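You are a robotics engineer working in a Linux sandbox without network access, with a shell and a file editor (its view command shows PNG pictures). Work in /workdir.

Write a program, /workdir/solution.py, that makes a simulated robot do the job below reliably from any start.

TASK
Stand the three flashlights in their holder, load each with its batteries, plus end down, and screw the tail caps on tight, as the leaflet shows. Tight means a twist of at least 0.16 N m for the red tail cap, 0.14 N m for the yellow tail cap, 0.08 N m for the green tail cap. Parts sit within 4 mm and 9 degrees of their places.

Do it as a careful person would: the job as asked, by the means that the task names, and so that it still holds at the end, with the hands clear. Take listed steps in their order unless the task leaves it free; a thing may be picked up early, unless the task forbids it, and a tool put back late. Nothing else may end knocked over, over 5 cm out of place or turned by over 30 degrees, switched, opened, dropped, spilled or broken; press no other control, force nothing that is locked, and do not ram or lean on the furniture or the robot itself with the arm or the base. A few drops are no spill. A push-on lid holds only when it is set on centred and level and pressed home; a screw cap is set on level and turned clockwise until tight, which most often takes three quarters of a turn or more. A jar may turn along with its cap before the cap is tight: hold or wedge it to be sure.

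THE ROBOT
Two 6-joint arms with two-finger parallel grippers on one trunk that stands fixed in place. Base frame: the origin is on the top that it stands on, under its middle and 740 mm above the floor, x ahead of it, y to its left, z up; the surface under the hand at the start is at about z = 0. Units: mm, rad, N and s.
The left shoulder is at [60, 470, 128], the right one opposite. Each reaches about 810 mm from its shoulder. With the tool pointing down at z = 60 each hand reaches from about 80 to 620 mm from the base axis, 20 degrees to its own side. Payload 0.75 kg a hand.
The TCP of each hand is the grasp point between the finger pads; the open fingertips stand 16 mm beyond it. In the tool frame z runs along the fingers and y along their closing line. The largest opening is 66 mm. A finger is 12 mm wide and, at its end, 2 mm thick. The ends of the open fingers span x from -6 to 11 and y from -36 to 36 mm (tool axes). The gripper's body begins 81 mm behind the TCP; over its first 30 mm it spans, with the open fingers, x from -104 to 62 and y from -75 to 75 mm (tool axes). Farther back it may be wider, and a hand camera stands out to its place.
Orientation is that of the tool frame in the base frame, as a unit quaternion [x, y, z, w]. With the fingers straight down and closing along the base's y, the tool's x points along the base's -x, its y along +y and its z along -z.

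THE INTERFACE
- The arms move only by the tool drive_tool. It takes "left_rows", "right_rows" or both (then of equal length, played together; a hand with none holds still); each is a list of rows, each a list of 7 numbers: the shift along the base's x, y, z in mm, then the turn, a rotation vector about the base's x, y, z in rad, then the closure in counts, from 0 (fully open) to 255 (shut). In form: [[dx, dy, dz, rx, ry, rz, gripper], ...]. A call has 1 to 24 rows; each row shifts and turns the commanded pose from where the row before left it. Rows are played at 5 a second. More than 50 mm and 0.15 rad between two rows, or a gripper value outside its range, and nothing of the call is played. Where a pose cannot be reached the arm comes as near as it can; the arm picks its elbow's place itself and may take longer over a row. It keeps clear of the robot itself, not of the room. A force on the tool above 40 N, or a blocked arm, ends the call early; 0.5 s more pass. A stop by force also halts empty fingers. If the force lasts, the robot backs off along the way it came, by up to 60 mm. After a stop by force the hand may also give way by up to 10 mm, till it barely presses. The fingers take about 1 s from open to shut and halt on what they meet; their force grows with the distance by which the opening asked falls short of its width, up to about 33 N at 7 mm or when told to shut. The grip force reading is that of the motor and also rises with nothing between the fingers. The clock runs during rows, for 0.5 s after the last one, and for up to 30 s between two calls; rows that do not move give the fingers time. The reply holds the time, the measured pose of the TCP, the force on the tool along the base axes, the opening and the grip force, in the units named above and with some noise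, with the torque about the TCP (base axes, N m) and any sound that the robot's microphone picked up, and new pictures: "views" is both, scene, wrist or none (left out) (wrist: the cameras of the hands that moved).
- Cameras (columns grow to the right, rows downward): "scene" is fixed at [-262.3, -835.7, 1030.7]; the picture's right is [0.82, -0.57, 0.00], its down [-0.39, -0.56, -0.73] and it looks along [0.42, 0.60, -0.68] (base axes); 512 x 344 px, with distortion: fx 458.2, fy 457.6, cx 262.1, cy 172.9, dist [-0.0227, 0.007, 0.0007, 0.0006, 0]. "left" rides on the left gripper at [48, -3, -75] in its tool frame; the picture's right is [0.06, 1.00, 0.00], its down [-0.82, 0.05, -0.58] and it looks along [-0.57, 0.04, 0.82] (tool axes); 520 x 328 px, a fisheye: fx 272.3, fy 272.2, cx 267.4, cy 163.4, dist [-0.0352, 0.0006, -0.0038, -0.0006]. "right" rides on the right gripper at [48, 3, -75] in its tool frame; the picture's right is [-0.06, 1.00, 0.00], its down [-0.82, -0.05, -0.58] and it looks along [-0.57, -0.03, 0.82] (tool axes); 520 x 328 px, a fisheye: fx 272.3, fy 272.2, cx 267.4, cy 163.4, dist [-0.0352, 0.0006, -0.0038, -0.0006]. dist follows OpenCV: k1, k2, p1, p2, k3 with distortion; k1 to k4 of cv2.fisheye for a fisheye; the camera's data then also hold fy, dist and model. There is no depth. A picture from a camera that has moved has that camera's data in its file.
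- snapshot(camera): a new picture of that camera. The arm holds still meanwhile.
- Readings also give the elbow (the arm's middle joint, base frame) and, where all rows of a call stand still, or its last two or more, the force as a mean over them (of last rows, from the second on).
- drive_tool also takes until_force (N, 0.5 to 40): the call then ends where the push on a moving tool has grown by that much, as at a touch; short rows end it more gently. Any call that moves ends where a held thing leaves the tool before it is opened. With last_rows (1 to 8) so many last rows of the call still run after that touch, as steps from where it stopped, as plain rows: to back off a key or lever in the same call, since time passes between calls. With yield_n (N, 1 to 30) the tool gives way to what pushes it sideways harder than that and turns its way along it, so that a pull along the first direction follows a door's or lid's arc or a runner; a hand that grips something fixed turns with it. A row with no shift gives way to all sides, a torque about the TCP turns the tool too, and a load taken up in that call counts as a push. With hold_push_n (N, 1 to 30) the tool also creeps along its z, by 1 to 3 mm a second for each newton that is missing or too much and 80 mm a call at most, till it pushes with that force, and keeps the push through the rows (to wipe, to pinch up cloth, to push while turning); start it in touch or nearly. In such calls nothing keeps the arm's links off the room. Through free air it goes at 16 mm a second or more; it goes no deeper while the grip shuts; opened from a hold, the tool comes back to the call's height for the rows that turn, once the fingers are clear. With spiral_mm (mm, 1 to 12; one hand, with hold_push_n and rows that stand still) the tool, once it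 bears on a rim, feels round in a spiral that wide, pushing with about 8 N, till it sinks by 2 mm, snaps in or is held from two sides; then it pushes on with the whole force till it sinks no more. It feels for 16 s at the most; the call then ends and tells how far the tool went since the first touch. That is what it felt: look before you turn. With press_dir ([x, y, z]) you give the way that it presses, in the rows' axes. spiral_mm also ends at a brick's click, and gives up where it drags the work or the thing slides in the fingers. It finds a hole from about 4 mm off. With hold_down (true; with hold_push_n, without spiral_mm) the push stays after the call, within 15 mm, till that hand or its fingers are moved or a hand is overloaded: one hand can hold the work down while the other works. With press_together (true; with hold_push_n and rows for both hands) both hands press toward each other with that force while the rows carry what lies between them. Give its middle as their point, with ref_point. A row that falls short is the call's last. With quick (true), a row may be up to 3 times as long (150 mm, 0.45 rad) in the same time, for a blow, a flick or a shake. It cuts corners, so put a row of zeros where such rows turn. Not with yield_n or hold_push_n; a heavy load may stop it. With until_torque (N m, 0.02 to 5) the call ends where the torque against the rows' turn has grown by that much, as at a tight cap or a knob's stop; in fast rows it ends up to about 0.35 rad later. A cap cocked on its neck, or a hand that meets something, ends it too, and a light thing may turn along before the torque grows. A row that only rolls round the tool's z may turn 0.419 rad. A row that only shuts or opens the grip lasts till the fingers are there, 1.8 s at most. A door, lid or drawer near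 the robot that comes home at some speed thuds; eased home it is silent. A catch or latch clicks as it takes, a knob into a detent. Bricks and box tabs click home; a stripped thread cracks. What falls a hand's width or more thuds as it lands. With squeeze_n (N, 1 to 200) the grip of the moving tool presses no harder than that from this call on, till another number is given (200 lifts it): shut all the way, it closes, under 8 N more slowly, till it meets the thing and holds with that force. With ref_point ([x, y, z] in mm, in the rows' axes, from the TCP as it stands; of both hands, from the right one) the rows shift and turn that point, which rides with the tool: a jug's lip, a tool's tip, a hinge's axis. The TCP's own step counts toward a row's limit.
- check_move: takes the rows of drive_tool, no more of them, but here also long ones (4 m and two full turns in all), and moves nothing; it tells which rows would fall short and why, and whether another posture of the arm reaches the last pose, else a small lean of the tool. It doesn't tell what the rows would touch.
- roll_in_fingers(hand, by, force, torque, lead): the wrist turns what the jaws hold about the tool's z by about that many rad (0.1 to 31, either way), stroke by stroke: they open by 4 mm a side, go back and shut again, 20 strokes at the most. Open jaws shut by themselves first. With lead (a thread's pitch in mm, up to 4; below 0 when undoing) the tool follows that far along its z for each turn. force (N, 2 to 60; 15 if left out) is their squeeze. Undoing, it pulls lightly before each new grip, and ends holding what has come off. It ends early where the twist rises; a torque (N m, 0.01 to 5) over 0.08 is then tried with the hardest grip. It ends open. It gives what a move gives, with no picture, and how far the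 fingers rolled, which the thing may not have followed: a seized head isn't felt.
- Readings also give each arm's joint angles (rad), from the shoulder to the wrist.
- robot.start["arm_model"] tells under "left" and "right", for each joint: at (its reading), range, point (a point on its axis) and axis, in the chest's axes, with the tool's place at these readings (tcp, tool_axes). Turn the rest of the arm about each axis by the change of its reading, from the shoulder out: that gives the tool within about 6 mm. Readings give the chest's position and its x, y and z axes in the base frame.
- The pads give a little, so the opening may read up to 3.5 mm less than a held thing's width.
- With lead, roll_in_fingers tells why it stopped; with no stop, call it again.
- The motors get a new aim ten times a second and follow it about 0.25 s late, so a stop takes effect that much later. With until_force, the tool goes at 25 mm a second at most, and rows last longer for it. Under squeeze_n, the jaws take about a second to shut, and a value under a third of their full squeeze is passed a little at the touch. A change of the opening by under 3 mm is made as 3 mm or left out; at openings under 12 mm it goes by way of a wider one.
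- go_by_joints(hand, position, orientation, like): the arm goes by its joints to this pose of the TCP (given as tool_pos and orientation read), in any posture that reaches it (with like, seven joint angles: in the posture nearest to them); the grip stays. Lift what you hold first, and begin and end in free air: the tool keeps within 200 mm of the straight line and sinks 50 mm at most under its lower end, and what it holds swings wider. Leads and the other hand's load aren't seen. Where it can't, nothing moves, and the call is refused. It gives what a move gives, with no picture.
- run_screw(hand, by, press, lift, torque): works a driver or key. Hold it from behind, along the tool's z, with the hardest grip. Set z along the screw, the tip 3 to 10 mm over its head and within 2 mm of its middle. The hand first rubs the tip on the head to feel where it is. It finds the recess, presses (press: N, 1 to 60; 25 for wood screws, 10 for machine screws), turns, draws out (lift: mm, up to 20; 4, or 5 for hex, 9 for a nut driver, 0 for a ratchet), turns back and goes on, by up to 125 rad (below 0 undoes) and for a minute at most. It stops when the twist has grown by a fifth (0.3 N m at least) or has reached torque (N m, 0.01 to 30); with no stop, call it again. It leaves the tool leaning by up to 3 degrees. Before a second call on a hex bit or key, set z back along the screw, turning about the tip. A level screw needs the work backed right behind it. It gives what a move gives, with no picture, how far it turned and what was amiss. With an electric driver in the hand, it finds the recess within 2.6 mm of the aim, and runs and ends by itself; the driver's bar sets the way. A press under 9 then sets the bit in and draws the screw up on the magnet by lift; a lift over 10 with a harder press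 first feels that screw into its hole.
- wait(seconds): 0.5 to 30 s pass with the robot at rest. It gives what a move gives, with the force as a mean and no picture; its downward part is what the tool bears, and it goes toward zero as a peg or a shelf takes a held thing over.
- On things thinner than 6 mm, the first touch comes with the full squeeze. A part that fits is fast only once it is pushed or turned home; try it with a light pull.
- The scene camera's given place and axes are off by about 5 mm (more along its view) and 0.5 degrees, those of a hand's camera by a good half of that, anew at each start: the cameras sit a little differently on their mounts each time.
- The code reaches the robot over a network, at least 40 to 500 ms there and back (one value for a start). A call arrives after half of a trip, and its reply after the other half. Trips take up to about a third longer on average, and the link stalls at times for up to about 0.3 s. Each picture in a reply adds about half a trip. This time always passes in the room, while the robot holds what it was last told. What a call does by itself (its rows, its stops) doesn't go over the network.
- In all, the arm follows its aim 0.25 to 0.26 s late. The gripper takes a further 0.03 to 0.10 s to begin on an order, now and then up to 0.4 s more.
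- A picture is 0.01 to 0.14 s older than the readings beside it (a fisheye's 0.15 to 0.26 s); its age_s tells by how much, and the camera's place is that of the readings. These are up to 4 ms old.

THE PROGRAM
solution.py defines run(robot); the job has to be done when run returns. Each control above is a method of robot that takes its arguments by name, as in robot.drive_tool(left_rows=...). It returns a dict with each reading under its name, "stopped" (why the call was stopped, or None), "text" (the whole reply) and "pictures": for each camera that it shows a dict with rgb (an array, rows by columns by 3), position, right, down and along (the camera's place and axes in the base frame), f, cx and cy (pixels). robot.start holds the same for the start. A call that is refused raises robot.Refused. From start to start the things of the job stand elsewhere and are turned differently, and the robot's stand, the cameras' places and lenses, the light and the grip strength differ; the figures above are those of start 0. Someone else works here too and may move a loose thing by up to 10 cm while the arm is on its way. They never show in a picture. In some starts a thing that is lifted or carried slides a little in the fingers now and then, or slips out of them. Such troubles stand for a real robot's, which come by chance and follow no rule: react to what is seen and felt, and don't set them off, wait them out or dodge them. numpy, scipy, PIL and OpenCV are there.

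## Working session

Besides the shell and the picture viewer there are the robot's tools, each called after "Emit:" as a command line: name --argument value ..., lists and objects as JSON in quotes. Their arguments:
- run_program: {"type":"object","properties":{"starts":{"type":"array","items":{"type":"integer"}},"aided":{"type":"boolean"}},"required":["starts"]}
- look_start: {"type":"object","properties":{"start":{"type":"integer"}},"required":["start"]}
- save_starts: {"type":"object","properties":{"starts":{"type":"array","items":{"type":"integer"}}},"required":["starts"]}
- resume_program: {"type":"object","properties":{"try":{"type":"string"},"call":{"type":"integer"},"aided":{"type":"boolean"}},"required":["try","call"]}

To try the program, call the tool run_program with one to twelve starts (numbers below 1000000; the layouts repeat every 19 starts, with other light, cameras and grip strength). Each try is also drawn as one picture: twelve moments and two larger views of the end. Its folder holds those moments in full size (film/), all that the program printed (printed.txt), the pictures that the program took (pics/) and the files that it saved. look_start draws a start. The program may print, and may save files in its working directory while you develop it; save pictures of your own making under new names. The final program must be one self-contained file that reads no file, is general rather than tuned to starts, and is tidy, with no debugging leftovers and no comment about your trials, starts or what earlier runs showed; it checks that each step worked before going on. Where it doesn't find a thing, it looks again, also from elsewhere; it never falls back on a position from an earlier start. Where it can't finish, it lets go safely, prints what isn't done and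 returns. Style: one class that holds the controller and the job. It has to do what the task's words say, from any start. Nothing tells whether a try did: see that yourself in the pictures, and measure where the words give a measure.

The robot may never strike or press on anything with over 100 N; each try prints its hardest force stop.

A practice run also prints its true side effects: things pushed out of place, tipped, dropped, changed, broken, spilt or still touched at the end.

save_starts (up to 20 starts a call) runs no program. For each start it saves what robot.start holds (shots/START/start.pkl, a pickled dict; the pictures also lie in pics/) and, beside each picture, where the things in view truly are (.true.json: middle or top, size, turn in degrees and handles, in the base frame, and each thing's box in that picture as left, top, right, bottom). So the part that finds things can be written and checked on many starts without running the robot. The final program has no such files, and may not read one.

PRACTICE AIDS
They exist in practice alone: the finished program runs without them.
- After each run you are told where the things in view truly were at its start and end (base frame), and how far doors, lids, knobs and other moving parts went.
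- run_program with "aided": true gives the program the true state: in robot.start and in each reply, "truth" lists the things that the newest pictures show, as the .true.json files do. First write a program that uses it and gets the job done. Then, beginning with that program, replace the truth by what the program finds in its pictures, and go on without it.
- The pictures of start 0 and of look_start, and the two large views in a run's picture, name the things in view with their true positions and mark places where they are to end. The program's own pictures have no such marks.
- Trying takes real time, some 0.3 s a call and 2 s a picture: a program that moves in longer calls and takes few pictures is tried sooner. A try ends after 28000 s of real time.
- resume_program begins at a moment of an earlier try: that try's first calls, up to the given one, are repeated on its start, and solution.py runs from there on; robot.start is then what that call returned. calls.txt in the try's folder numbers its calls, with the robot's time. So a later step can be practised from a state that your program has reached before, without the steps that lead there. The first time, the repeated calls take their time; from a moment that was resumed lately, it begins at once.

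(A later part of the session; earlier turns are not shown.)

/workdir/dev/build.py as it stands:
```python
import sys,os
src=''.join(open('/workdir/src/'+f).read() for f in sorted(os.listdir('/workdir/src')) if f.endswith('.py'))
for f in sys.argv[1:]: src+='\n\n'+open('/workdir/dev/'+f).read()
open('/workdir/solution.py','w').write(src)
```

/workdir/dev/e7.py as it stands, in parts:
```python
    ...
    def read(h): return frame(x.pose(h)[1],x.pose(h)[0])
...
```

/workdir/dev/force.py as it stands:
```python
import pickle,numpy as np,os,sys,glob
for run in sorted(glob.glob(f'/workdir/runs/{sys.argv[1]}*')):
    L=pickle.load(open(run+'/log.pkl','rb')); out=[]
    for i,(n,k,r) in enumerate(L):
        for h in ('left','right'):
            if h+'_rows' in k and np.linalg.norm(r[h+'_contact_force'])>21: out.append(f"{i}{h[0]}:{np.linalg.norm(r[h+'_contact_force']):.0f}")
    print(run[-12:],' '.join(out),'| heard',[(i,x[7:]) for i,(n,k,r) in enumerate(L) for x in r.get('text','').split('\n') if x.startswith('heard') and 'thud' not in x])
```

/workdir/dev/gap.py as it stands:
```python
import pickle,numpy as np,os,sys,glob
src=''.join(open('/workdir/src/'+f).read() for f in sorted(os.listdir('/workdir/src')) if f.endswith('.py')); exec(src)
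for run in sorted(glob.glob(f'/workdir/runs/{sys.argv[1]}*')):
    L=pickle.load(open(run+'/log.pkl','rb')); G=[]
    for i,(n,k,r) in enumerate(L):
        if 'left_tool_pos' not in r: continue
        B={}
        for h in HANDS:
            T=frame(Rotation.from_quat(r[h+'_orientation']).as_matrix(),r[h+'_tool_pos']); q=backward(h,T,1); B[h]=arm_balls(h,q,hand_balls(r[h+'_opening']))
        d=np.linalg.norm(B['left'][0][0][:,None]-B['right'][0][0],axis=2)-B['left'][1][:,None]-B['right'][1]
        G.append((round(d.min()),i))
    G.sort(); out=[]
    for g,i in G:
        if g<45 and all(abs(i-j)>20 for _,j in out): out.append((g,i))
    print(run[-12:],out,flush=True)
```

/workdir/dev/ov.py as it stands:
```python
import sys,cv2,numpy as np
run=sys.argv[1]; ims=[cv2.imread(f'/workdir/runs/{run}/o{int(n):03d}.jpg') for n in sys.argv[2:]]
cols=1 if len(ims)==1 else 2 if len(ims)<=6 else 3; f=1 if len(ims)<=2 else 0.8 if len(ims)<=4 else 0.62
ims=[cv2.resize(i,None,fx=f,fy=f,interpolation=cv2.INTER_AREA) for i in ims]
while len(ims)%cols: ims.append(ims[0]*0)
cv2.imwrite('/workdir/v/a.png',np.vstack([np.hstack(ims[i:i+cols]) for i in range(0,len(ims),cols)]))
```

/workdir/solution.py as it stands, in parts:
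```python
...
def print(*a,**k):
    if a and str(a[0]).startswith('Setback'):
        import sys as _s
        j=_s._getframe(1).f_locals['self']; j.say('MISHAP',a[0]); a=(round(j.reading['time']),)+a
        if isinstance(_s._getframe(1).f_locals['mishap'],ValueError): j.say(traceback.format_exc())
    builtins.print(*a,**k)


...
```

Emit:
run_program --starts '[224,225,226,227,228,229,230,231,232,233,234,240]'

```text
start 224: the program ran to its end; ended at 1673 s after 793 calls; force stops 0; side effects: none; picture: runs/034_start224/film.png
truly, at the start (base frame, mm): flashlight holder middle [151.0, -232.0, 14.0], turned -130.0 degrees; red flashlight middle [463.0, -331.0, 84.0], turned -169.0 degrees; d cell middle [256.0, 52.0, 22.0], turned -114.0 degrees; d cell middle [232.0, -2.0, 22.0], turned -114.0 degrees; yellow flashlight middle [450.0, 52.0, 98.0], turned -56.0 degrees; c cell middle [296.0, -463.0, 18.0], turned -91.0 degrees; c cell middle [296.0, -515.0, 18.0], turned -91.0 degrees; c cell middle [295.0, -566.0, 18.0], turned -91.0 degrees; green flashlight middle [384.0, 166.0, 73.0], turned -145.0 degrees; penlight cell middle [293.0, 133.0, 12.0], turned -114.0 degrees; penlight cell middle [276.0, 97.0, 12.0], turned -114.0 degrees; red tail cap middle [430.0, -242.0, 12.0], turned -139.0 degrees; yellow tail cap middle [370.0, -396.0, 12.0], turned -168.0 degrees; green tail cap middle [215.0, -593.0, 12.0], turned 57.0 degrees; battery rest middle [260.0, 60.0, 4.0], turned -114.0 degrees; battery rest middle [296.0, -514.0, 4.0], turned -91.0 degrees
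truly, at the end (base frame, mm): flashlight holder middle [151.0, -232.0, 14.0], turned -130.0 degrees; red flashlight middle [209.0, -169.0, 94.0], turned -132.0 degrees; yellow flashlight middle [151.0, -238.0, 108.0], turned -133.0 degrees; green flashlight middle [98.0, -302.0, 83.0], turned 106.0 degrees; red tail cap middle [209.0, -169.0, 181.0], turned 130.0 degrees; yellow tail cap middle [151.0, -238.0, 209.0], turned -101.0 degrees; green tail cap middle [98.0, -302.0, 160.0], turned -176.0 degrees; door plate middle [315.0, 385.0, 50.0], turned 0.0 degrees; side plate middle [315.0, 335.0, 50.0], turned 0.0 degrees; battery rest middle [295.0, -514.0, 4.0], turned -91.0 degrees; plate rest middle [315.0, 385.0, 11.0], turned -90.0 degrees; stove pan middle [315.0, 595.0, 11.0], turned -90.0 degrees; steel cup middle [460.0, 462.0, 35.0], turned -70.0 degrees; flame ring middle [450.0, 595.0, 8.0], turned 90.0 degrees; long pot bar middle [315.0, 755.0, 25.0], turned 0.0 degrees; side plate middle [315.0, 805.0, 50.0], turned 0.0 degrees
438 Setback: the AA cell 1 can't be brought to its place the way it is held.
1488 Setback: the yellow flashlight is not seen where it was expected.
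All three flashlights are loaded and their caps are tight.

start 225: the program ran to its end; ended at 1351 s after 729 calls; force stops 0; side effects: none; picture: runs/034_start225/film.png
truly, at the start (base frame, mm): flashlight holder middle [188.0, -21.0, 14.0], turned -66.0 degrees; red flashlight middle [154.0, -220.0, 84.0], turned 64.0 degrees; d cell middle [192.0, 260.0, 22.0], turned -108.0 degrees; d cell middle [173.0, 204.0, 22.0], turned -108.0 degrees; yellow flashlight middle [464.0, 184.0, 98.0], turned 64.0 degrees; c cell middle [269.0, -244.0, 18.0], turned -82.0 degrees; c cell middle [276.0, -295.0, 18.0], turned -82.0 degrees; c cell middle [283.0, -346.0, 18.0], turned -82.0 degrees; green flashlight middle [399.0, 296.0, 73.0], turned 75.0 degrees; penlight cell middle [219.0, 345.0, 12.0], turned -108.0 degrees; penlight cell middle [207.0, 307.0, 12.0], turned -108.0 degrees; red tail cap middle [367.0, -98.0, 12.0], turned -147.0 degrees; yellow tail cap middle [428.0, -207.0, 12.0], turned 130.0 degrees; green tail cap middle [347.0, -1.0, 12.0], turned -156.0 degrees; battery rest middle [276.0, -294.0, 4.0], turned -82.0 degrees; flashlight leaflet middle [603.0, -111.0, 133.0], turned -82.0 degrees
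truly, at the end (base frame, mm): flashlight holder middle [188.0, -21.0, 14.0], turned -66.0 degrees; red flashlight middle [157.0, 58.0, 94.0], turned -128.0 degrees; yellow flashlight middle [193.0, -24.0, 108.0], turned 111.0 degrees; green flashlight middle [227.0, -100.0, 83.0], turned -9.0 degrees; red tail cap middle [157.0, 58.0, 181.0], turned -90.0 degrees; yellow tail cap middle [193.0, -24.0, 209.0], turned 175.0 degrees; green tail cap middle [227.0, -100.0, 160.0], turned -117.0 degrees; side plate middle [315.0, 535.0, 50.0], turned 0.0 degrees; plate rest middle [315.0, 585.0, 11.0], turned -90.0 degrees; battery rest middle [275.0, -294.0, 4.0], turned -82.0 degrees; battery rest middle [195.0, 269.0, 4.0], turned -108.0 degrees
241 Setback: the right arm is held up.
All three flashlights are loaded and their caps are tight.

start 226: the program ran to its end; ended at 1266 s after 683 calls; force stops 0; side effects: none; picture: runs/034_start226/film.png
truly, at the start (base frame, mm): flashlight holder middle [201.0, 10.0, 14.0], turned 4.0 degrees; red flashlight middle [467.0, -350.0, 84.0], turned 1.0 degrees; d cell middle [262.0, 243.0, 22.0], turned -90.0 degrees; d cell middle [261.0, 183.0, 22.0], turned -90.0 degrees; yellow flashlight middle [357.0, 177.0, 98.0], turned -59.0 degrees; c cell middle [239.0, -104.0, 18.0], turned -83.0 degrees; c cell middle [245.0, -156.0, 18.0], turned -83.0 degrees; c cell middle [251.0, -207.0, 18.0], turned -83.0 degrees; green flashlight middle [23.0, 164.0, 73.0], turned -67.0 degrees; penlight cell middle [262.0, 332.0, 12.0], turned -90.0 degrees; penlight cell middle [262.0, 292.0, 12.0], turned -90.0 degrees; red tail cap middle [346.0, -123.0, 12.0], turned -63.0 degrees; yellow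 tail cap middle [206.0, -396.0, 12.0], turned 85.0 degrees; green tail cap middle [379.0, -193.0, 12.0], turned -166.0 degrees; battery rest middle [245.0, -155.0, 4.0], turned -83.0 degrees; battery rest middle [262.0, 252.0, 4.0], turned -90.0 degrees
truly, at the end (base frame, mm): flashlight holder middle [201.0, 10.0, 14.0], turned 4.0 degrees; red flashlight middle [116.0, 8.0, 94.0], turned 62.0 degrees; yellow flashlight middle [206.0, 14.0, 108.0], turned -57.0 degrees; green flashlight middle [288.0, 20.0, 83.0], turned 0.0 degrees; red tail cap middle [116.0, 8.0, 181.0], turned -70.0 degrees; yellow tail cap middle [205.0, 14.0, 209.0], turned -17.0 degrees; green tail cap middle [288.0, 20.0, 160.0], turned -106.0 degrees; side plate middle [265.0, 535.0, 50.0], turned 0.0 degrees; door plate middle [265.0, 585.0, 50.0], turned 0.0 degrees; plate rest middle [265.0, 585.0, 11.0], turned -90.0 degrees; short pot bar middle [265.0, 635.0, 25.0], turned 0.0 degrees; steel cup middle [410.0, 662.0, 35.0], turned -70.0 degrees; battery rest middle [262.0, 253.0, 4.0], turned -90.0 degrees
All three flashlights are loaded and their caps are tight.

start 227: the program ran to its end; ended at 1344 s after 701 calls; force stops 0; side effects: none; picture: runs/034_start227/film.png
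truly, at the start (base frame, mm): flashlight holder middle [300.0, 25.0, 14.0], turned -90.0 degrees; red flashlight middle [169.0, 7.0, 84.0], turned -12.0 degrees; d cell middle [137.0, 160.0, 22.0], turned -103.0 degrees; d cell middle [124.0, 102.0, 22.0], turned -103.0 degrees; yellow flashlight middle [433.0, 461.0, 98.0], turned 173.0 degrees; c cell middle [245.0, -174.0, 18.0], turned -59.0 degrees; c cell middle [272.0, -219.0, 18.0], turned -59.0 degrees; c cell middle [298.0, -263.0, 18.0], turned -59.0 degrees; green flashlight middle [420.0, 310.0, 73.0], turned 136.0 degrees; penlight cell middle [156.0, 247.0, 12.0], turned -103.0 degrees; penlight cell middle [148.0, 208.0, 12.0], turned -103.0 degrees; red tail cap middle [414.0, 27.0, 12.0], turned -26.0 degrees; yellow tail cap middle [451.0, -139.0, 12.0], turned 159.0 degrees; green tail cap middle [142.0, -97.0, 12.0], turned 64.0 degrees; battery rest middle [271.0, -218.0, 4.0], turned -59.0 degrees; battery rest middle [139.0, 169.0, 4.0], turned -103.0 degrees
truly, at the end (base frame, mm): flashlight holder middle [300.0, 25.0, 14.0], turned -90.0 degrees; red flashlight middle [304.0, 110.0, 94.0], turned 28.0 degrees; yellow flashlight middle [304.0, 20.0, 108.0], turned -152.0 degrees; green flashlight middle [304.0, -63.0, 83.0], turned 26.0 degrees; red tail cap middle [304.0, 110.0, 181.0], turned -36.0 degrees; yellow tail cap middle [304.0, 20.0, 209.0], turned 148.0 degrees; green tail cap middle [304.0, -63.0, 160.0], turned 63.0 degrees; side plate middle [315.0, 585.0, 50.0], turned 0.0 degrees; door plate middle [315.0, 635.0, 50.0], turned 0.0 degrees; plate rest middle [315.0, 635.0, 11.0], turned -90.0 degrees; steel cup middle [460.0, 712.0, 35.0], turned -70.0 degrees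; battery rest middle [271.0, -218.0, 4.0], turned -60.0 degrees
All three flashlights are loaded and their caps are tight.

start 228: the program ran to its end; ended at 1392 s after 737 calls; force stops 0; side effects: none; picture: runs/034_start228/film.png
truly, at the start (base frame, mm): flashlight holder middle [309.0, -76.0, 14.0], turned -87.0 degrees; red flashlight middle [181.0, -400.0, 84.0], turned -123.0 degrees; d cell middle [256.0, 227.0, 22.0], turned -116.0 degrees; d cell middle [230.0, 174.0, 22.0], turned -116.0 degrees; yellow flashlight middle [142.0, -18.0, 98.0], turned 9.0 degrees; c cell middle [141.0, -162.0, 18.0], turned -94.0 degrees; c cell middle [138.0, -213.0, 18.0], turned -94.0 degrees; c cell middle [134.0, -265.0, 18.0], turned -94.0 degrees; green flashlight middle [201.0, 92.0, 73.0], turned 47.0 degrees; penlight cell middle [294.0, 307.0, 12.0], turned -116.0 degrees; penlight cell middle [277.0, 271.0, 12.0], turned -116.0 degrees; red tail cap middle [414.0, 241.0, 12.0], turned 117.0 degrees; yellow tail cap middle [320.0, -360.0, 12.0], turned -141.0 degrees; green tail cap middle [461.0, -121.0, 12.0], turned -170.0 degrees; battery rest middle [260.0, 235.0, 4.0], turned -116.0 degrees; flashlight leaflet middle [628.0, -12.0, 133.0], turned -97.0 degrees
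truly, at the end (base frame, mm): flashlight holder middle [309.0, -76.0, 14.0], turned -87.0 degrees; red flashlight middle [309.0, 9.0, 94.0], turned 30.0 degrees; yellow flashlight middle [313.0, -80.0, 108.0], turned -30.0 degrees; green flashlight middle [317.0, -163.0, 83.0], turned -31.0 degrees; red tail cap middle [309.0, 9.0, 181.0], turned 110.0 degrees; yellow tail cap middle [313.0, -80.0, 209.0], turned -30.0 degrees; green tail cap middle [317.0, -163.0, 160.0], turned -97.0 degrees; door plate middle [315.0, 535.0, 50.0], turned 0.0 degrees; side plate middle [315.0, 485.0, 50.0], turned 0.0 degrees; plate rest middle [315.0, 535.0, 11.0], turned -90.0 degrees; steel cup middle [460.0, 612.0, 35.0], turned -70.0 degrees; battery rest middle [260.0, 236.0, 4.0], turned -116.0 degrees; stove pan middle [315.0, 745.0, 11.0], turned -90.0 degrees
All three flashlights are loaded and their caps are tight.

start 229: the program ran to its end; ended at 1574 s after 737 calls; force stops 0; side effects: none; picture: runs/034_start229/film.png
truly, at the start (base frame, mm): flashlight holder middle [284.0, 40.0, 14.0], turned -83.0 degrees; red flashlight middle [456.0, -201.0, 84.0], turned -179.0 degrees; d cell middle [284.0, 328.0, 22.0], turned -64.0 degrees; d cell middle [310.0, 275.0, 22.0], turned -64.0 degrees; yellow flashlight middle [423.0, 164.0, 98.0], turned 126.0 degrees; c cell middle [263.0, -170.0, 18.0], turned -95.0 degrees; c cell middle [258.0, -221.0, 18.0], turned -95.0 degrees; c cell middle [254.0, -273.0, 18.0], turned -95.0 degrees; green flashlight middle [414.0, 51.0, 73.0], turned -150.0 degrees; penlight cell middle [245.0, 408.0, 12.0], turned -64.0 degrees; penlight cell middle [262.0, 373.0, 12.0], turned -64.0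 degrees; red tail cap middle [145.0, -1.0, 12.0], turned -11.0 degrees; yellow tail cap middle [148.0, -163.0, 12.0], turned 155.0 degrees; green tail cap middle [435.0, -285.0, 12.0], turned -81.0 degrees; battery rest middle [280.0, 337.0, 4.0], turned -64.0 degrees; battery rest middle [258.0, -221.0, 4.0], turned -95.0 degrees
truly, at the end (base frame, mm): flashlight holder middle [284.0, 40.0, 14.0], turned -83.0 degrees; red flashlight middle [277.0, 125.0, 94.0], turned -85.0 degrees; yellow flashlight middle [289.0, 35.0, 108.0], turned 95.0 degrees; green flashlight middle [300.0, -47.0, 83.0], turned -146.0 degrees; red tail cap middle [277.0, 125.0, 181.0], turned -69.0 degrees; yellow tail cap middle [289.0, 35.0, 209.0], turned -178.0 degrees; green tail cap middle [300.0, -47.0, 160.0], turned -60.0 degrees; side plate middle [315.0, 585.0, 50.0], turned 0.0 degrees; door plate middle [315.0, 635.0, 50.0], turned 0.0 degrees; battery rest middle [280.0, 337.0, 4.0], turned -64.0 degrees; steel cup middle [460.0, 712.0, 35.0], turned -70.0 degrees; battery rest middle [258.0, -221.0, 4.0], turned -95.0 degrees
1086 Setback: the left arm was stopped in row 7 (left hand): the held thing left the tool; the commanded pose is now the measured one.
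All three flashlights are loaded and their caps are tight.

start 230: the program ran to its end; ended at 1360 s after 722 calls; force stops 0; side effects: none; picture: runs/034_start230/film.png
truly, at the start (base frame, mm): flashlight holder middle [310.0, -28.0, 14.0], turned -89.0 degrees; red flashlight middle [446.0, -83.0, 84.0], turned -178.0 degrees; d cell middle [268.0, 211.0, 22.0], turned -88.0 degrees; d cell middle [270.0, 152.0, 22.0], turned -88.0 degrees; yellow flashlight middle [459.0, 238.0, 98.0], turned -127.0 degrees; c cell middle [166.0, -231.0, 18.0], turned -113.0 degrees; c cell middle [146.0, -278.0, 18.0], turned -113.0 degrees; c cell middle [126.0, -326.0, 18.0], turned -113.0 degrees; green flashlight middle [446.0, 73.0, 73.0], turned -131.0 degrees; penlight cell middle [265.0, 300.0, 12.0], turned -88.0 degrees; penlight cell middle [266.0, 261.0, 12.0], turned -88.0 degrees; red tail cap middle [99.0, 232.0, 12.0], turned 48.0 degrees; yellow tail cap middle [192.0, -31.0, 12.0], turned 40.0 degrees; green tail cap middle [418.0, -298.0, 12.0], turned 36.0 degrees; battery rest middle [268.0, 221.0, 4.0], turned -88.0 degrees; flashlight leaflet middle [629.0, -41.0, 133.0], turned -93.0 degrees
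truly, at the end (base frame, mm): flashlight holder middle [310.0, -28.0, 14.0], turned -89.0 degrees; red flashlight middle [313.0, 57.0, 94.0], turned -92.0 degrees; yellow flashlight middle [314.0, -33.0, 108.0], turned 88.0 degrees; green flashlight middle [315.0, -116.0, 83.0], turned 146.0 degrees; red tail cap middle [313.0, 57.0, 181.0], turned 69.0 degrees; yellow tail cap middle [314.0, -33.0, 209.0], turned 22.0 degrees; green tail cap middle [315.0, -116.0, 160.0], turned 111.0 degrees; side plate middle [315.0, 535.0, 50.0], turned 0.0 degrees; door plate middle [315.0, 585.0, 50.0], turned 0.0 degrees; plate rest middle [315.0, 585.0, 11.0], turned -90.0 degrees; steel cup middle [460.0, 662.0, 35.0], turned -70.0 degrees; battery rest middle [146.0, -280.0, 4.0], turned -113.0 degrees; battery rest middle [268.0, 221.0, 4.0], turned -88.0 degrees
All three flashlights are loaded and their caps are tight.

start 231: the program ran to its end; ended at 1449 s after 814 calls; force stops 0; side effects: none; picture: runs/034_start231/film.png
truly, at the start (base frame, mm): flashlight holder middle [302.0, -64.0, 14.0], turned 173.0 degrees; red flashlight middle [397.0, -209.0, 84.0], turned -126.0 degrees; d cell middle [145.0, 210.0, 22.0], turned -78.0 degrees; d cell middle [157.0, 152.0, 22.0], turned -78.0 degrees; yellow flashlight middle [433.0, 347.0, 98.0], turned -22.0 degrees; c cell middle [269.0, -185.0, 18.0], turned -102.0 degrees; c cell middle [258.0, -236.0, 18.0], turned -102.0 degrees; c cell middle [247.0, -286.0, 18.0], turned -102.0 degrees; green flashlight middle [343.0, 184.0, 73.0], turned -171.0 degrees; penlight cell middle [126.0, 297.0, 12.0], turned -78.0 degrees; penlight cell middle [135.0, 258.0, 12.0], turned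 -78.0 degrees; red tail cap middle [324.0, 77.0, 12.0], turned 161.0 degrees; yellow tail cap middle [247.0, -420.0, 12.0], turned 34.0 degrees; green tail cap middle [456.0, 143.0, 12.0], turned -58.0 degrees; battery rest middle [258.0, -235.0, 4.0], turned -102.0 degrees; battery rest middle [143.0, 219.0, 4.0], turned -78.0 degrees
truly, at the end (base frame, mm): flashlight holder middle [302.0, -64.0, 14.0], turned 173.0 degrees; red flashlight middle [386.0, -79.0, 94.0], turned -69.0 degrees; yellow flashlight middle [297.0, -68.0, 108.0], turned -130.0 degrees; green flashlight middle [214.0, -57.0, 83.0], turned -71.0 degrees; red tail cap middle [386.0, -79.0, 181.0], turned 136.0 degrees; yellow tail cap middle [297.0, -68.0, 209.0], turned 64.0 degrees; green tail cap middle [214.0, -57.0, 160.0], turned -69.0 degrees; side plate middle [315.0, 535.0, 50.0], turned 0.0 degrees; door plate middle [315.0, 585.0, 50.0], turned 0.0 degrees; short pot bar middle [315.0, 635.0, 25.0], turned 0.0 degrees; plate rest middle [315.0, 585.0, 11.0], turned -90.0 degrees; steel cup middle [460.0, 662.0, 35.0], turned -70.0 degrees; battery rest middle [258.0, -235.0, 4.0], turned -102.0 degrees
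203 Setback: the red flashlight does not go in.
700 Setback: the right arm was stopped in row 6 (right hand): the held thing left the tool; the commanded pose is now the measured one.
1030 Setback: the right arm was stopped at the end of its reach.
1080 Setback: the red tail cap does not go in.
All three flashlights are loaded and their caps are tight.

start 232: the program ran to its end; ended at 1530 s after 742 calls; force stops 0; side effects: none; picture: runs/034_start232/film.png
truly, at the start (base frame, mm): flashlight holder middle [296.0, 37.0, 14.0], turned -76.0 degrees; red flashlight middle [448.0, -35.0, 84.0], turned 139.0 degrees; d cell middle [233.0, 318.0, 22.0], turned -75.0 degrees; d cell middle [249.0, 261.0, 22.0], turned -75.0 degrees; yellow flashlight middle [409.0, 249.0, 98.0], turned -32.0 degrees; c cell middle [245.0, -150.0, 18.0], turned -91.0 degrees; c cell middle [244.0, -202.0, 18.0], turned -91.0 degrees; c cell middle [244.0, -253.0, 18.0], turned -91.0 degrees; green flashlight middle [353.0, 338.0, 73.0], turned 74.0 degrees; penlight cell middle [209.0, 404.0, 12.0], turned -75.0 degrees; penlight cell middle [220.0, 366.0, 12.0], turned -75.0 degrees; red tail cap middle [343.0, 405.0, 12.0], turned -89.0 degrees; yellow tail cap middle [398.0, -319.0, 12.0], turned 8.0 degrees; green tail cap middle [171.0, -1.0, 12.0], turned 155.0 degrees; battery rest middle [244.0, -201.0, 4.0], turned -91.0 degrees; battery rest middle [230.0, 327.0, 4.0], turned -75.0 degrees
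truly, at the end (base frame, mm): flashlight holder middle [297.0, 37.0, 14.0], turned -76.0 degrees; red flashlight middle [279.0, 120.0, 94.0], turned -138.0 degrees; yellow flashlight middle [302.0, 33.0, 108.0], turned -78.0 degrees; green flashlight middle [322.0, -48.0, 83.0], turned -20.0 degrees; red tail cap middle [279.0, 120.0, 181.0], turned -130.0 degrees; yellow tail cap middle [302.0, 33.0, 209.0], turned -5.0 degrees; green tail cap middle [322.0, -48.0, 160.0], turned 109.0 degrees; side plate middle [315.0, 585.0, 50.0], turned 0.0 degrees; door plate middle [315.0, 635.0, 50.0], turned 0.0 degrees; plate rest middle [315.0, 635.0, 11.0], turned -90.0 degrees; battery rest middle [230.0, 328.0, 4.0], turned -75.0 degrees; steel cup middle [460.0, 712.0, 35.0], turned -70.0 degrees
852 Setback: the green tail cap is not seen where it was expected.
All three flashlights are loaded and their caps are tight.

start 233: the program ran to its end; ended at 1418 s after 775 calls; force stops 0; side effects: none; picture: runs/034_start233/film.png
truly, at the start (base frame, mm): flashlight holder middle [300.0, -25.0, 14.0], turned -90.0 degrees; red flashlight middle [440.0, -157.0, 84.0], turned 61.0 degrees; d cell middle [305.0, 241.0, 22.0], turned -103.0 degrees; d cell middle [292.0, 184.0, 22.0], turned -103.0 degrees; yellow flashlight middle [204.0, 29.0, 98.0], turned 180.0 degrees; c cell middle [256.0, -239.0, 18.0], turned -100.0 degrees; c cell middle [247.0, -290.0, 18.0], turned -100.0 degrees; c cell middle [238.0, -341.0, 18.0], turned -100.0 degrees; green flashlight middle [407.0, 96.0, 73.0], turned -103.0 degrees; penlight cell middle [326.0, 328.0, 12.0], turned -103.0 degrees; penlight cell middle [317.0, 289.0, 12.0], turned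 -103.0 degrees; red tail cap middle [443.0, -13.0, 12.0], turned 12.0 degrees; yellow tail cap middle [190.0, -73.0, 12.0], turned 57.0 degrees; green tail cap middle [402.0, -264.0, 12.0], turned 36.0 degrees; battery rest middle [308.0, 250.0, 4.0], turned -103.0 degrees; battery rest middle [247.0, -290.0, 4.0], turned -100.0 degrees
truly, at the end (base frame, mm): flashlight holder middle [300.0, -25.0, 14.0], turned -90.0 degrees; red flashlight middle [304.0, 60.0, 94.0], turned 148.0 degrees; yellow flashlight middle [304.0, -30.0, 108.0], turned -93.0 degrees; green flashlight middle [304.0, -113.0, 83.0], turned -154.0 degrees; red tail cap middle [304.0, 60.0, 181.0], turned 7.0 degrees; yellow tail cap middle [304.0, -30.0, 209.0], turned 62.0 degrees; green tail cap middle [304.0, -113.0, 160.0], turned 65.0 degrees; side plate middle [315.0, 535.0, 50.0], turned 0.0 degrees; door plate middle [315.0, 585.0, 50.0], turned 0.0 degrees; short pot bar middle [315.0, 635.0, 25.0], turned 0.0 degrees; plate rest middle [315.0, 585.0, 11.0], turned -90.0 degrees; battery rest middle [247.0, -290.0, 4.0], turned -100.0 degrees; steel cup middle [460.0, 662.0, 35.0], turned -70.0 degrees; battery rest middle [307.0, 250.0, 4.0], turned -103.0 degrees
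785 Setback: the green tail cap is not seen where it was expected.
All three flashlights are loaded and their caps are tight.

start 234: the program ran to its end; ended at 1360 s after 714 calls; force stops 0; side effects: none; picture: runs/034_start234/film.png
truly, at the start (base frame, mm): flashlight holder middle [248.0, -113.0, 14.0], turned -93.0 degrees; red flashlight middle [358.0, -366.0, 84.0], turned -144.0 degrees; d cell middle [195.0, 154.0, 22.0], turned -93.0 degrees; d cell middle [192.0, 95.0, 22.0], turned -93.0 degrees; yellow flashlight middle [365.0, -111.0, 98.0], turned 47.0 degrees; c cell middle [223.0, -295.0, 18.0], turned -85.0 degrees; c cell middle [227.0, -347.0, 18.0], turned -85.0 degrees; c cell middle [232.0, -398.0, 18.0], turned -85.0 degrees; green flashlight middle [537.0, 71.0, 73.0], turned 8.0 degrees; penlight cell middle [200.0, 243.0, 12.0], turned -93.0 degrees; penlight cell middle [197.0, 203.0, 12.0], turned -93.0 degrees; red tail cap middle [470.0, 115.0, 12.0], turned -28.0 degrees; yellow tail cap middle [115.0, -220.0, 12.0], turned -58.0 degrees; green tail cap middle [399.0, -33.0, 12.0], turned 37.0 degrees; battery rest middle [195.0, 163.0, 4.0], turned -93.0 degrees; flashlight leaflet middle [554.0, -190.0, 133.0], turned -91.0 degrees
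truly, at the end (base frame, mm): flashlight holder middle [248.0, -113.0, 14.0], turned -93.0 degrees; red flashlight middle [256.0, -28.0, 94.0], turned -95.0 degrees; yellow flashlight middle [252.0, -118.0, 108.0], turned 84.0 degrees; green flashlight middle [247.0, -201.0, 83.0], turned -37.0 degrees; red tail cap middle [256.0, -28.0, 181.0], turned -86.0 degrees; yellow tail cap middle [252.0, -118.0, 209.0], turned -59.0 degrees; green tail cap middle [247.0, -201.0, 160.0], turned 61.0 degrees; door plate middle [265.0, 485.0, 50.0], turned 0.0 degrees; side plate middle [265.0, 435.0, 50.0], turned 0.0 degrees; plate rest middle [265.0, 485.0, 11.0], turned -90.0 degrees; steel cup middle [410.0, 562.0, 35.0], turned -70.0 degrees; battery rest middle [227.0, -346.0, 4.0], turned -85.0 degrees; stove pan middle [265.0, 695.0, 11.0], turned -90.0 degrees; flame ring middle [400.0, 695.0, 8.0], turned 90.0 degrees; stove leaflet middle [578.0, 695.0, 133.0], turned -90.0 degrees
All three flashlights are loaded and their caps are tight.

start 240: the program ran to its end; ended at 1694 s after 807 calls; force stops 0; side effects: none; picture: runs/034_start240/film.png
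truly, at the start (base frame, mm): flashlight holder middle [302.0, -15.0, 14.0], turned -87.0 degrees; red flashlight middle [191.0, -68.0, 84.0], turned 61.0 degrees; d cell middle [275.0, 276.0, 22.0], turned -87.0 degrees; d cell middle [279.0, 217.0, 22.0], turned -87.0 degrees; yellow flashlight middle [413.0, 29.0, 98.0], turned -86.0 degrees; c cell middle [172.0, -208.0, 18.0], turned -126.0 degrees; c cell middle [141.0, -250.0, 18.0], turned -126.0 degrees; c cell middle [111.0, -291.0, 18.0], turned -126.0 degrees; green flashlight middle [442.0, 297.0, 73.0], turned 41.0 degrees; penlight cell middle [270.0, 365.0, 12.0], turned -87.0 degrees; penlight cell middle [273.0, 325.0, 12.0], turned -87.0 degrees; red tail cap middle [415.0, 228.0, 12.0], turned -168.0 degrees; yellow tail cap middle [427.0, -341.0, 12.0], turned 27.0 degrees; green tail cap middle [468.0, -95.0, 12.0], turned 154.0 degrees; battery rest middle [275.0, 285.0, 4.0], turned -87.0 degrees; battery rest middle [142.0, -249.0, 4.0], turned -126.0 degrees
truly, at the end (base frame, mm): flashlight holder middle [302.0, -15.0, 14.0], turned -87.0 degrees; red flashlight middle [302.0, 70.0, 94.0], turned 90.0 degrees; yellow flashlight middle [306.0, -20.0, 108.0], turned -90.0 degrees; green flashlight middle [310.0, -103.0, 83.0], turned -91.0 degrees; red tail cap middle [302.0, 70.0, 181.0], turned 165.0 degrees; yellow tail cap middle [306.0, -20.0, 209.0], turned 90.0 degrees; green tail cap middle [310.0, -103.0, 160.0], turned -176.0 degrees; side plate middle [315.0, 535.0, 50.0], turned 0.0 degrees; door plate middle [315.0, 585.0, 50.0], turned 0.0 degrees; plate rest middle [315.0, 585.0, 11.0], turned -90.0 degrees; battery rest middle [275.0, 286.0, 4.0], turned -87.0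 degrees; steel cup middle [460.0, 662.0, 35.0], turned -70.0 degrees; battery rest middle [141.0, -250.0, 4.0], turned -126.0 degrees
571 Setback: the left arm was stopped in row 11 (left hand): the held thing left the tool; the commanded pose is now the measured one.
752 Setback: the left arm was stopped in row 6 (left hand): the held thing left the tool; the commanded pose is now the measured one.
All three flashlights are loaded and their caps are tight.
```

```bash
cd /workdir; python dev/force.py 034; python dev/gap.py 034; for s in 225 224; do echo == $s; grep -B5 -A4 "MISHAP" runs/034_start$s/notes.txt | cut -d'#' -f1 | cut -c1-170; done
```

```text
034_start224  | heard []
034_start225  | heard []
034_start226  | heard []
034_start227  | heard []
034_start228  | heard []
034_start229  | heard []
034_start230  | heard []
034_start231  | heard []
034_start232  | heard []
034_start233  | heard []
034_start234  | heard []
034_start240  | heard []
034_start224 [(33, 708), (34, 614), (37, 183)]
034_start225 []
034_start226 []
034_start227 [(37, 150)]
034_start228 [(41, 160), (44, 355)]
034_start229 [(44, 339)]
034_start230 []
034_start231 []
034_start232 [(44, 601)]
034_start233 [(36, 189), (36, 345)]
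034_start234 [(24, 153)]
034_start240 [(43, 625)]
== 225
 24 c99 r in tool [ 2.6 1. 152.9] op 66.1 rl0.75/1 < g0.5,-1.6  
 25 c103 r in tool [ 2.9 0.7 145.5] op 41.8 rl0.72/3 < g0.4,1.1 g2.3,0.1  
LINE red flashlight
 26 c108 r tip [ 1.8 -0.1 43.5] sd [0.6 0.6 1. ] lean [0.2 0.7] hh0.84/1 rl0.75/1 < w1,298,0.14  
 27 c109 l tip [ 1.8 -0.1 42. ] sd [0.5 0.5 0.5] lean [-0. 0.6] hh0.83/0 rl0.83/5 <  
MISHAP Setback: the right arm is held up.
LINE red flashlight
 28 c116 r tip [-0.2 1.3 49.3] sd [0.5 0.5 0.8] lean [ 0. -0.1] hh0.88/0 rl0.72/1 < g1.5,-6.7 g2.8,8.4 rlx rlx w1,192,0.17  
 29 c117 l tip [ 0. 1.1 48.3] sd [0.4 0.4 0.4] lean [-0.1 -0. ] hh0.61/2 hh+0.65/2 rl0.91/4 <  
 30 c119 r tip [ 0.2 0.3 30.2] sd [0.4 0.4 0.7] lean [-0.1 0.5] hh0.85/0 rl0.71/1 < g0.1,-4.5  
== 224
 59 c193 l in tool [ 13.1 27.6 118.5] op 31.4 A10.86/10 <  
 60 c195 l in tool [26.6 8.9 54.3] op 31.4 A10.78/3 < g0.9,2.1  
 61 c197 l in tool [30.6 1.9 26.1] op 31.4 A10.71/1 < g0.1,-1.5  
 62 c204 l in tool [32.6 0.1 17. ] op 12.5 A10.86/5 < g0.1,1.6 t0.1,1.4 t0.2,1.3 t0.4,1.2 g0.3,-6.3  
LINE AA cell 1
MISHAP Setback: the AA cell 1 can't be brought to its place the way it is held.
LINE AA cell 1
 63 c208 l in tool [32.6 0.1 16.7] op 12.5 A10.79/1 < rlx rlx  
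 64 c210 l in tool [32.7 0.1 16.4] op 12.5 A10.81/0 < g1.0,-1.7  
 65 c216 l in tool [32.3 10.4 52.4] op 31.5 A10.96/2 < g0.6,-0.4 g0.5,0.7 rlx g2.8,1.0  
--
REFIT yellow flashlight True
 215 c712 r tip [-0.5 -3. 17.8] sd [0.7 0.5 1.7] lean [-2. -6.1] yc0.78/1 < g1.2,2.1  
 216 c713 l tip [-0.7 -3.2 17.8] sd [0.5 0.5 1.6] lean [-1.9 -5.8] yl0.00/0 yl+0.39/15 yc0.88/1 <  
REFIT yellow flashlight False
REFIT yellow flashlight False
MISHAP Setback: the yellow flashlight is not seen where it was expected.
LINE yellow tail cap
 217 c721 r tip [-1.8 0.3 41.5] sd [0.5 0.3 0.7] lean [ 0.2 -0.1] yl0.54/4 yl+0.51/1 yc0.86/0 < rlx rlx g0.8,-2.2 w1,285,0.86  
 218 c722 l tip [-1.6 -0. 42.3] sd [0.4 0.3 0.4] lean [ 0.1 -0.1] yl0.59/7 yl+0.63/9 yc0.55/1 yc+0.57/1 <  
 219 c724 r tip [ 1.6 0.7 18.4] sd [0.4 0.3 0.5] lean [-0. -0.5] yl0.54/0 yl+0.27/35 yc0.84/0 < g1.8,2.6  
```

```bash
cd /workdir; grep -B4 -A2 "MISHAP.*\(reach\|not go in\)" runs/034_start231/notes.txt | cut -d'#' -f1 | cut -c1-190; for s in runs/034_start*; do echo -n "${s: -3}: "; grep "TRUE tight" $s/notes.txt | awk '{n=split($NF,a,"/"); printf "%s %s %s | ", $3, $4, a[3]}'; echo; done
```

```text
 23 c92 r tip [-0.3 0.5 24.2] sd [0.4 0.4 0.5] lean [-0. -0.1] hh0.88/0 rl0.72/0 < g1.0,-0.1 t0.6,-0.2  
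 24 c93 l tip [-0.4 0.5 23.9] sd [0.3 0.4 0.4] lean [ 0. -0.] hh0.83/1 rl0.87/1 <  
 25 c97 r tip [2.7 1.7 9.9] sd [0.3 0.4 0.5] lean [-1.1 -0.7] hh0.78/0 rl0.61/3 rl+0.64/1 < g1.5,6.6 g2.5,0.2 g3.3,10.4  
 26 c98 l tip [ 2. 1.2 10. ] sd [0.3 0.4 0.4] lean [-0.9 -0.6] hh0.87/1 rl0.85/10 <  
MISHAP Setback: the red flashlight does not go in.
LINE red flashlight
 27 c104 r tip [ 1.3 1.8 59.9] sd [0.5 0.4 0.7] lean [-0.3 -0.1] hh0.80/1 rl0.76/3 < rlx rlx g1.5,3.5 w1,387,0.40  
--
 186 c582 r in tool [-2.6 1.6 78.1] op 54.1 gc0.95/1 < g1.9,4.4  
CHECK s_gcc 582
PICK red tail cap right 1020 tilt 0.30  [321.7  73.9  11.5]
  STOP 585 drive_tool None | ['right hand out of reach, approached as far as the arm can: row 15 (row 15: the arm is stretched; short by 4.0 mm and 0.07 rad)']
MISHAP Setback: the right arm was stopped at the end of its reach.
PICK red tail cap right 1032 tilt 0.30  [321.7  73.9  11.5]
  STOP 589 go_by_joints None | []
--
 195 c617 r tip [-0.1 0.6 6.7] sd [0.3 0.3 0.6] lean [-0.3 0.2] rl0.82/1 rc0.93/0 < g1.3,0.6 t1.6,-4.7 t0.7,0.3  
 196 c618 l tip [-0.3 0.6 6.5] sd [0.2 0.2 0.3] lean [-0.3 0.3] rl0.93/0 rc0.76/2 <  
 197 c620 r tip [ 0.3 1.3 -1.6] sd [0.4 0.3 0.7] lean [-0.7 -0.2] rl0.83/0 rc0.86/0 < g1.3,5.2  
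 198 c621 l tip [-0.1 1.3 -2. ] sd [0.3 0.3 0.4] lean [-0.6 -0.2] rl0.91/0 rc0.85/2 <  
MISHAP Setback: the red tail cap does not go in.
LINE red tail cap
 199 c627 r tip [-0.2 1.4 42. ] sd [0.4 0.3 0.8] lean [-0.1 0.1] rl0.76/2 rc0.89/0 < rlx rlx g0.7,0.0 w1,310,0.22  
224: True 18.84 0.14 | True 18.77 0.32 | True 18.77 0.26 | 
225: True 18.95 0.17 | True 18.87 0.26 | True 18.77 0.22 | 
226: True 19.19 0.22 | True 18.85 0.28 | True 19.04 0.36 | 
227: True 18.82 0.16 | True 18.80 0.33 | True 19.31 0.24 | 
228: True 18.98 0.34 | True 19.04 0.31 | True 18.83 0.29 | 
229: True 18.85 0.18 | True 18.72 0.31 | True 19.07 0.25 | 
230: True 18.88 0.18 | True 18.83 0.33 | True 18.99 0.36 | 
231: False 18.83 0.12 | True 19.12 0.29 | True 19.02 0.34 | True 18.92 0.26 | 
232: True 18.86 0.18 | True 18.72 0.29 | True 19.01 0.29 | 
233: True 18.92 0.17 | True 18.70 0.25 | True 18.81 0.25 | 
234: True 18.95 0.17 | True 19.33 0.33 | True 18.82 0.26 | 
240: True 19.06 0.20 | True 18.91 0.34 | True 19.11 0.29 | 
```

```bash
cd /workdir; grep -A22 "LINE yellow tail cap" runs/034_start224/notes.txt | cut -c1-200 | head -30; python dev/ov.py 034_start224 213 214 216 219
```

```text
LINE yellow tail cap
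 213 c709 r tip [-1.7 -1.7 43.5] sd [0.6 0.3 0.9] lean [ 0.3 -1. ] yl0.42/4 yl+0.28/2 yc0.85/1 < w1,224,0.50  # hh0.93/1 rc1.00/1
 214 c710 l tip [-1.6 -1.6 43. ] sd [0.3 0.3 0.4] lean [ 0.4 -0.2] yl0.39/20 yl+0.52/14 yc0.83/1 <  # rl0.86/0 rc0.90/1 gl0.75/0 gc0.92/0
REFIT yellow flashlight True
 215 c712 r tip [-0.5 -3. 17.8] sd [0.7 0.5 1.7] lean [-2. -6.1] yc0.78/1 < g1.2,2.1  # hh0.72/0 rc1.00/1
 216 c713 l tip [-0.7 -3.2 17.8] sd [0.5 0.5 1.6] lean [-1.9 -5.8] yl0.00/0 yl+0.39/15 yc0.88/1 <  # rc0.88/0 gl0.79/0 gc0.91/0
REFIT yellow flashlight False
REFIT yellow flashlight False
MISHAP Setback: the yellow flashlight is not seen where it was expected.
LINE yellow tail cap
 217 c721 r tip [-1.8 0.3 41.5] sd [0.5 0.3 0.7] lean [ 0.2 -0.1] yl0.54/4 yl+0.51/1 yc0.86/0 < rlx rlx g0.8,-2.2 w1,285,0.86  # hh0.80/0 rc1.00/1
 218 c722 l tip [-1.6 -0. 42.3] sd [0.4 0.3 0.4] lean [ 0.1 -0.1] yl0.59/7 yl+0.63/9 yc0.55/1 yc+0.57/1 <  # hh0.56/1 rl0.95/0 rc1.00/1 gl0.66/2 gc0.89/2
 219 c724 r tip [ 1.6 0.7 18.4] sd [0.4 0.3 0.5] lean [-0. -0.5] yl0.54/0 yl+0.27/35 yc0.84/0 < g1.8,2.6  # hh0.71/0 rc1.00/1
 220 c725 l tip [ 1.7 0.9 18.1] sd [0.3 0.2 0.4] lean [-0.1 -0.5] yl0.72/3 yc0.63/0 yc+0.63/0 <  # hh0.69/1 rc1.00/0 gl0.72/1 gc0.97/1
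 221 c728 r tip [ 0.1 -0.4 6.3] sd [0.4 0.3 0.5] lean [ 0.1 -0.7] yl0.00/0 yl+0.33/3 yc0.89/0 < g1.3,0.5 t0.5,0.3  # hh0.62/0 rc1.00/0
 222 c729 l tip [ 0.1 -0.3 6.1] sd [0.4 0.3 0.5] lean [ 0.1 -0.7] yl0.86/2 yc0.41/0 yc+0.50/1 <  # hh0.71/0 rc1.00/0 gl0.73/0 gc0.97/1
 223 c731 r tip [ 0.7 2.5 -4. ] sd [0.4 0.3 0.5] lean [ 0.1 -0.8] yl0.00/0 yl+0.00/0 yc0.77/0 < g2.5,3.0  # hh0.70/0 rc1.00/1
 224 c732 l tip [ 0.6 2.3 -3.8] sd [0.3 0.3 0.4] lean [ 0.1 -0.8] yl0.94/2 yc0.62/0 yc+0.60/0 <  # hh0.69/0 rc1.00/0 gl0.72/0 gc0.97/0
   TRUE stroke 2.99 None None None F [-1.5, 0.6, 16.0] op 39.3 TW  2.790/0.017/0.04
 225 c740 r in tool [-0.8 -0.1 25.1] op 57.4 yc0.83/2 < rlx  # hh0.71/1 yl0.00/0 gc0.91/2
   TRUE regrip 2.99 None None None F [2.9, 3.9, 11.8] op 39.3 TW 
   TRUE stroke 8.60 None None None F [1.2, 2.0, 6.6] op 39.1 TW  2.809/0.003/0.04
 226 c751 r in tool [ 0.4 0.1 26.7] op 57.2 yc0.98/1 < g1.1,5.2 rlx  # hh0.58/1 gc0.93/1
 227 c753 r in tool [ 0.5 0.7 22. ] op 57.2 yc0.94/0 < t0.9,-0.9  # hh0.82/1 yl0.00/0 gc0.99/1
   TRUE regrip 8.60 None None None F [2.6, 2.0, 13.5] op 39.5 TW 
   TRUE stroke 14.19 None None None F [0.1, -3.3, 1.8] op 39.5 TW  2.797/0.013/0.11
 228 c764 r in tool [-2.4 -0.1 23.4] op 56.4 yc0.83/1 < g2.5,4.8 rlx  # hh0.79/1 yl0.00/0 gc0.95/2
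 229 c766 r in tool [-0.5 -0.4 23.4] op 56.4 yc0.91/1 < t0.7,0.5  # hh0.67/0 yl0.00/0 gc0.91/0
   TRUE regrip 14.19 None None None F [0.3, -1.0, 10.8] op 40.1 TW 
  STOP 771 drive_tool stopped in row 9 (right hand): the torque grew by the amount asked; the commanded pose is now the measured one | []
```

View /workdir/v/a.png

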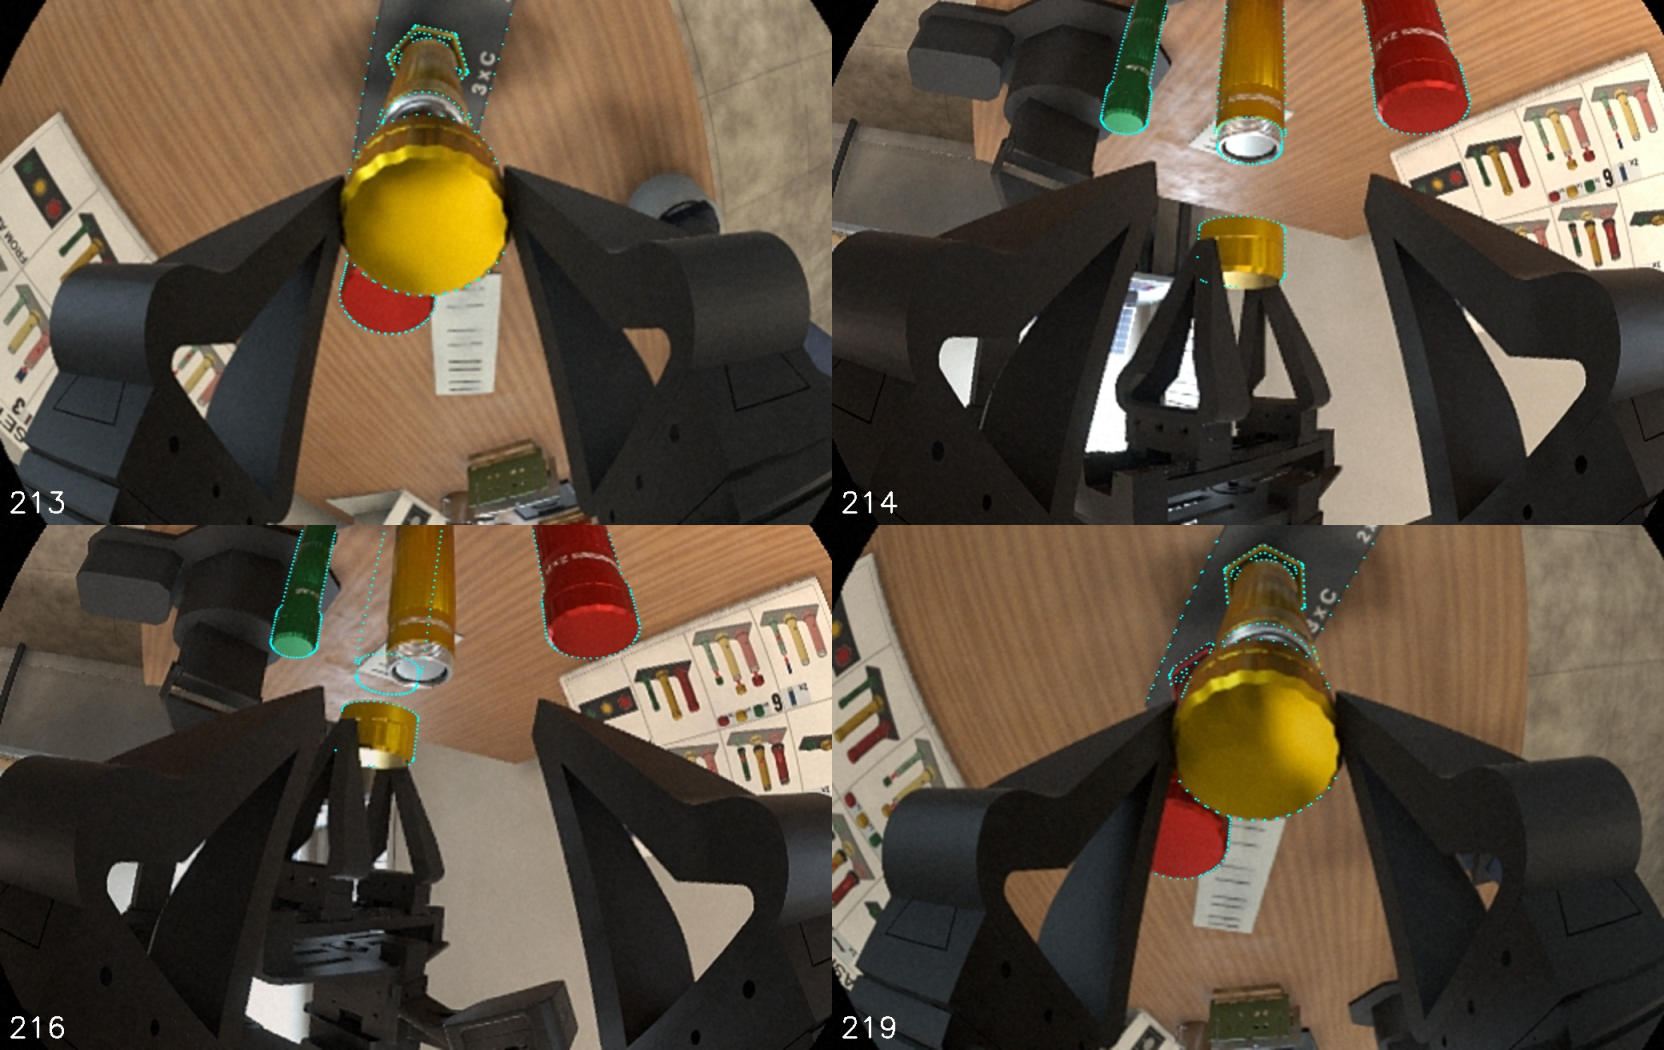

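```bash
cd /workdir; python dev/build.py; cp solution.py /tmp/final_035.py; grep -n -i "open(\|pickle\|imwrite\|truth\|trial\|start [0-9]\|debug\|TODO" solution.py; grep -n "print(\|^import\|^from\|^class " solution.py; wc -l solution.py; python -c "exec(open('solution.py').read()); print('ok')"; tail -32 solution.py
```

```text
8:from contextlib import suppress
9:from itertools import product
11:import cv2
12:import numpy as np
13:from scipy import ndimage
14:from scipy.sparse.csgraph import dijkstra
15:from scipy.spatial.transform import Rotation
18:class Bag:
83:class Mishap(Exception):
857:class FlashlightJob:
2019:                print(f"Setback: {mishap}.")
2068:        print("Not done: " + ", ".join(undone) if undone else "All three flashlights are loaded and their caps are tight.")
2072 solution.py
ok
            if thing.parent in self.arms:
                self.attempt(self.put_away, thing)

    def fill(self, light):
        """Loads a flashlight with its cells, until a look into its mouth bears that out."""
        cells = self.cells_of(light.kit)
        for _ in range(3):
            for cell in cells:
                self.carry_out(self.load_cell, cell)
            if not any(map(self.is_known, cells)) and self.attempt(self.check_filled, light):
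                return

    def work(self):
        """The whole job, stage by stage in the leaflet's order; the short flashlights come first in each."""
        lights, caps = (sorted((t for t in self.things if t.kind == kind), key=lambda t: t.kit.height) for kind in ("light", "cap"))
        any(self.attempt(self.survey) for _ in range(3))
        for light in lights * 2:
            self.carry_out(self.stand_light, light)
        for light in lights:
            if light.done:
                self.fill(light)
        for cap in caps * 2:
            if all(cell.done for cell in self.cells_of(cap.kit)):
                self.carry_out(self.screw_cap, cap)
        for arm in self.arms * 2:
            self.attempt(self.park, arm)
        undone = [t.name for t in self.things[1:] if not t.done]
        print("Not done: " + ", ".join(undone) if undone else "All three flashlights are loaded and their caps are tight.")


def run(robot):
    FlashlightJob(robot).work()
```

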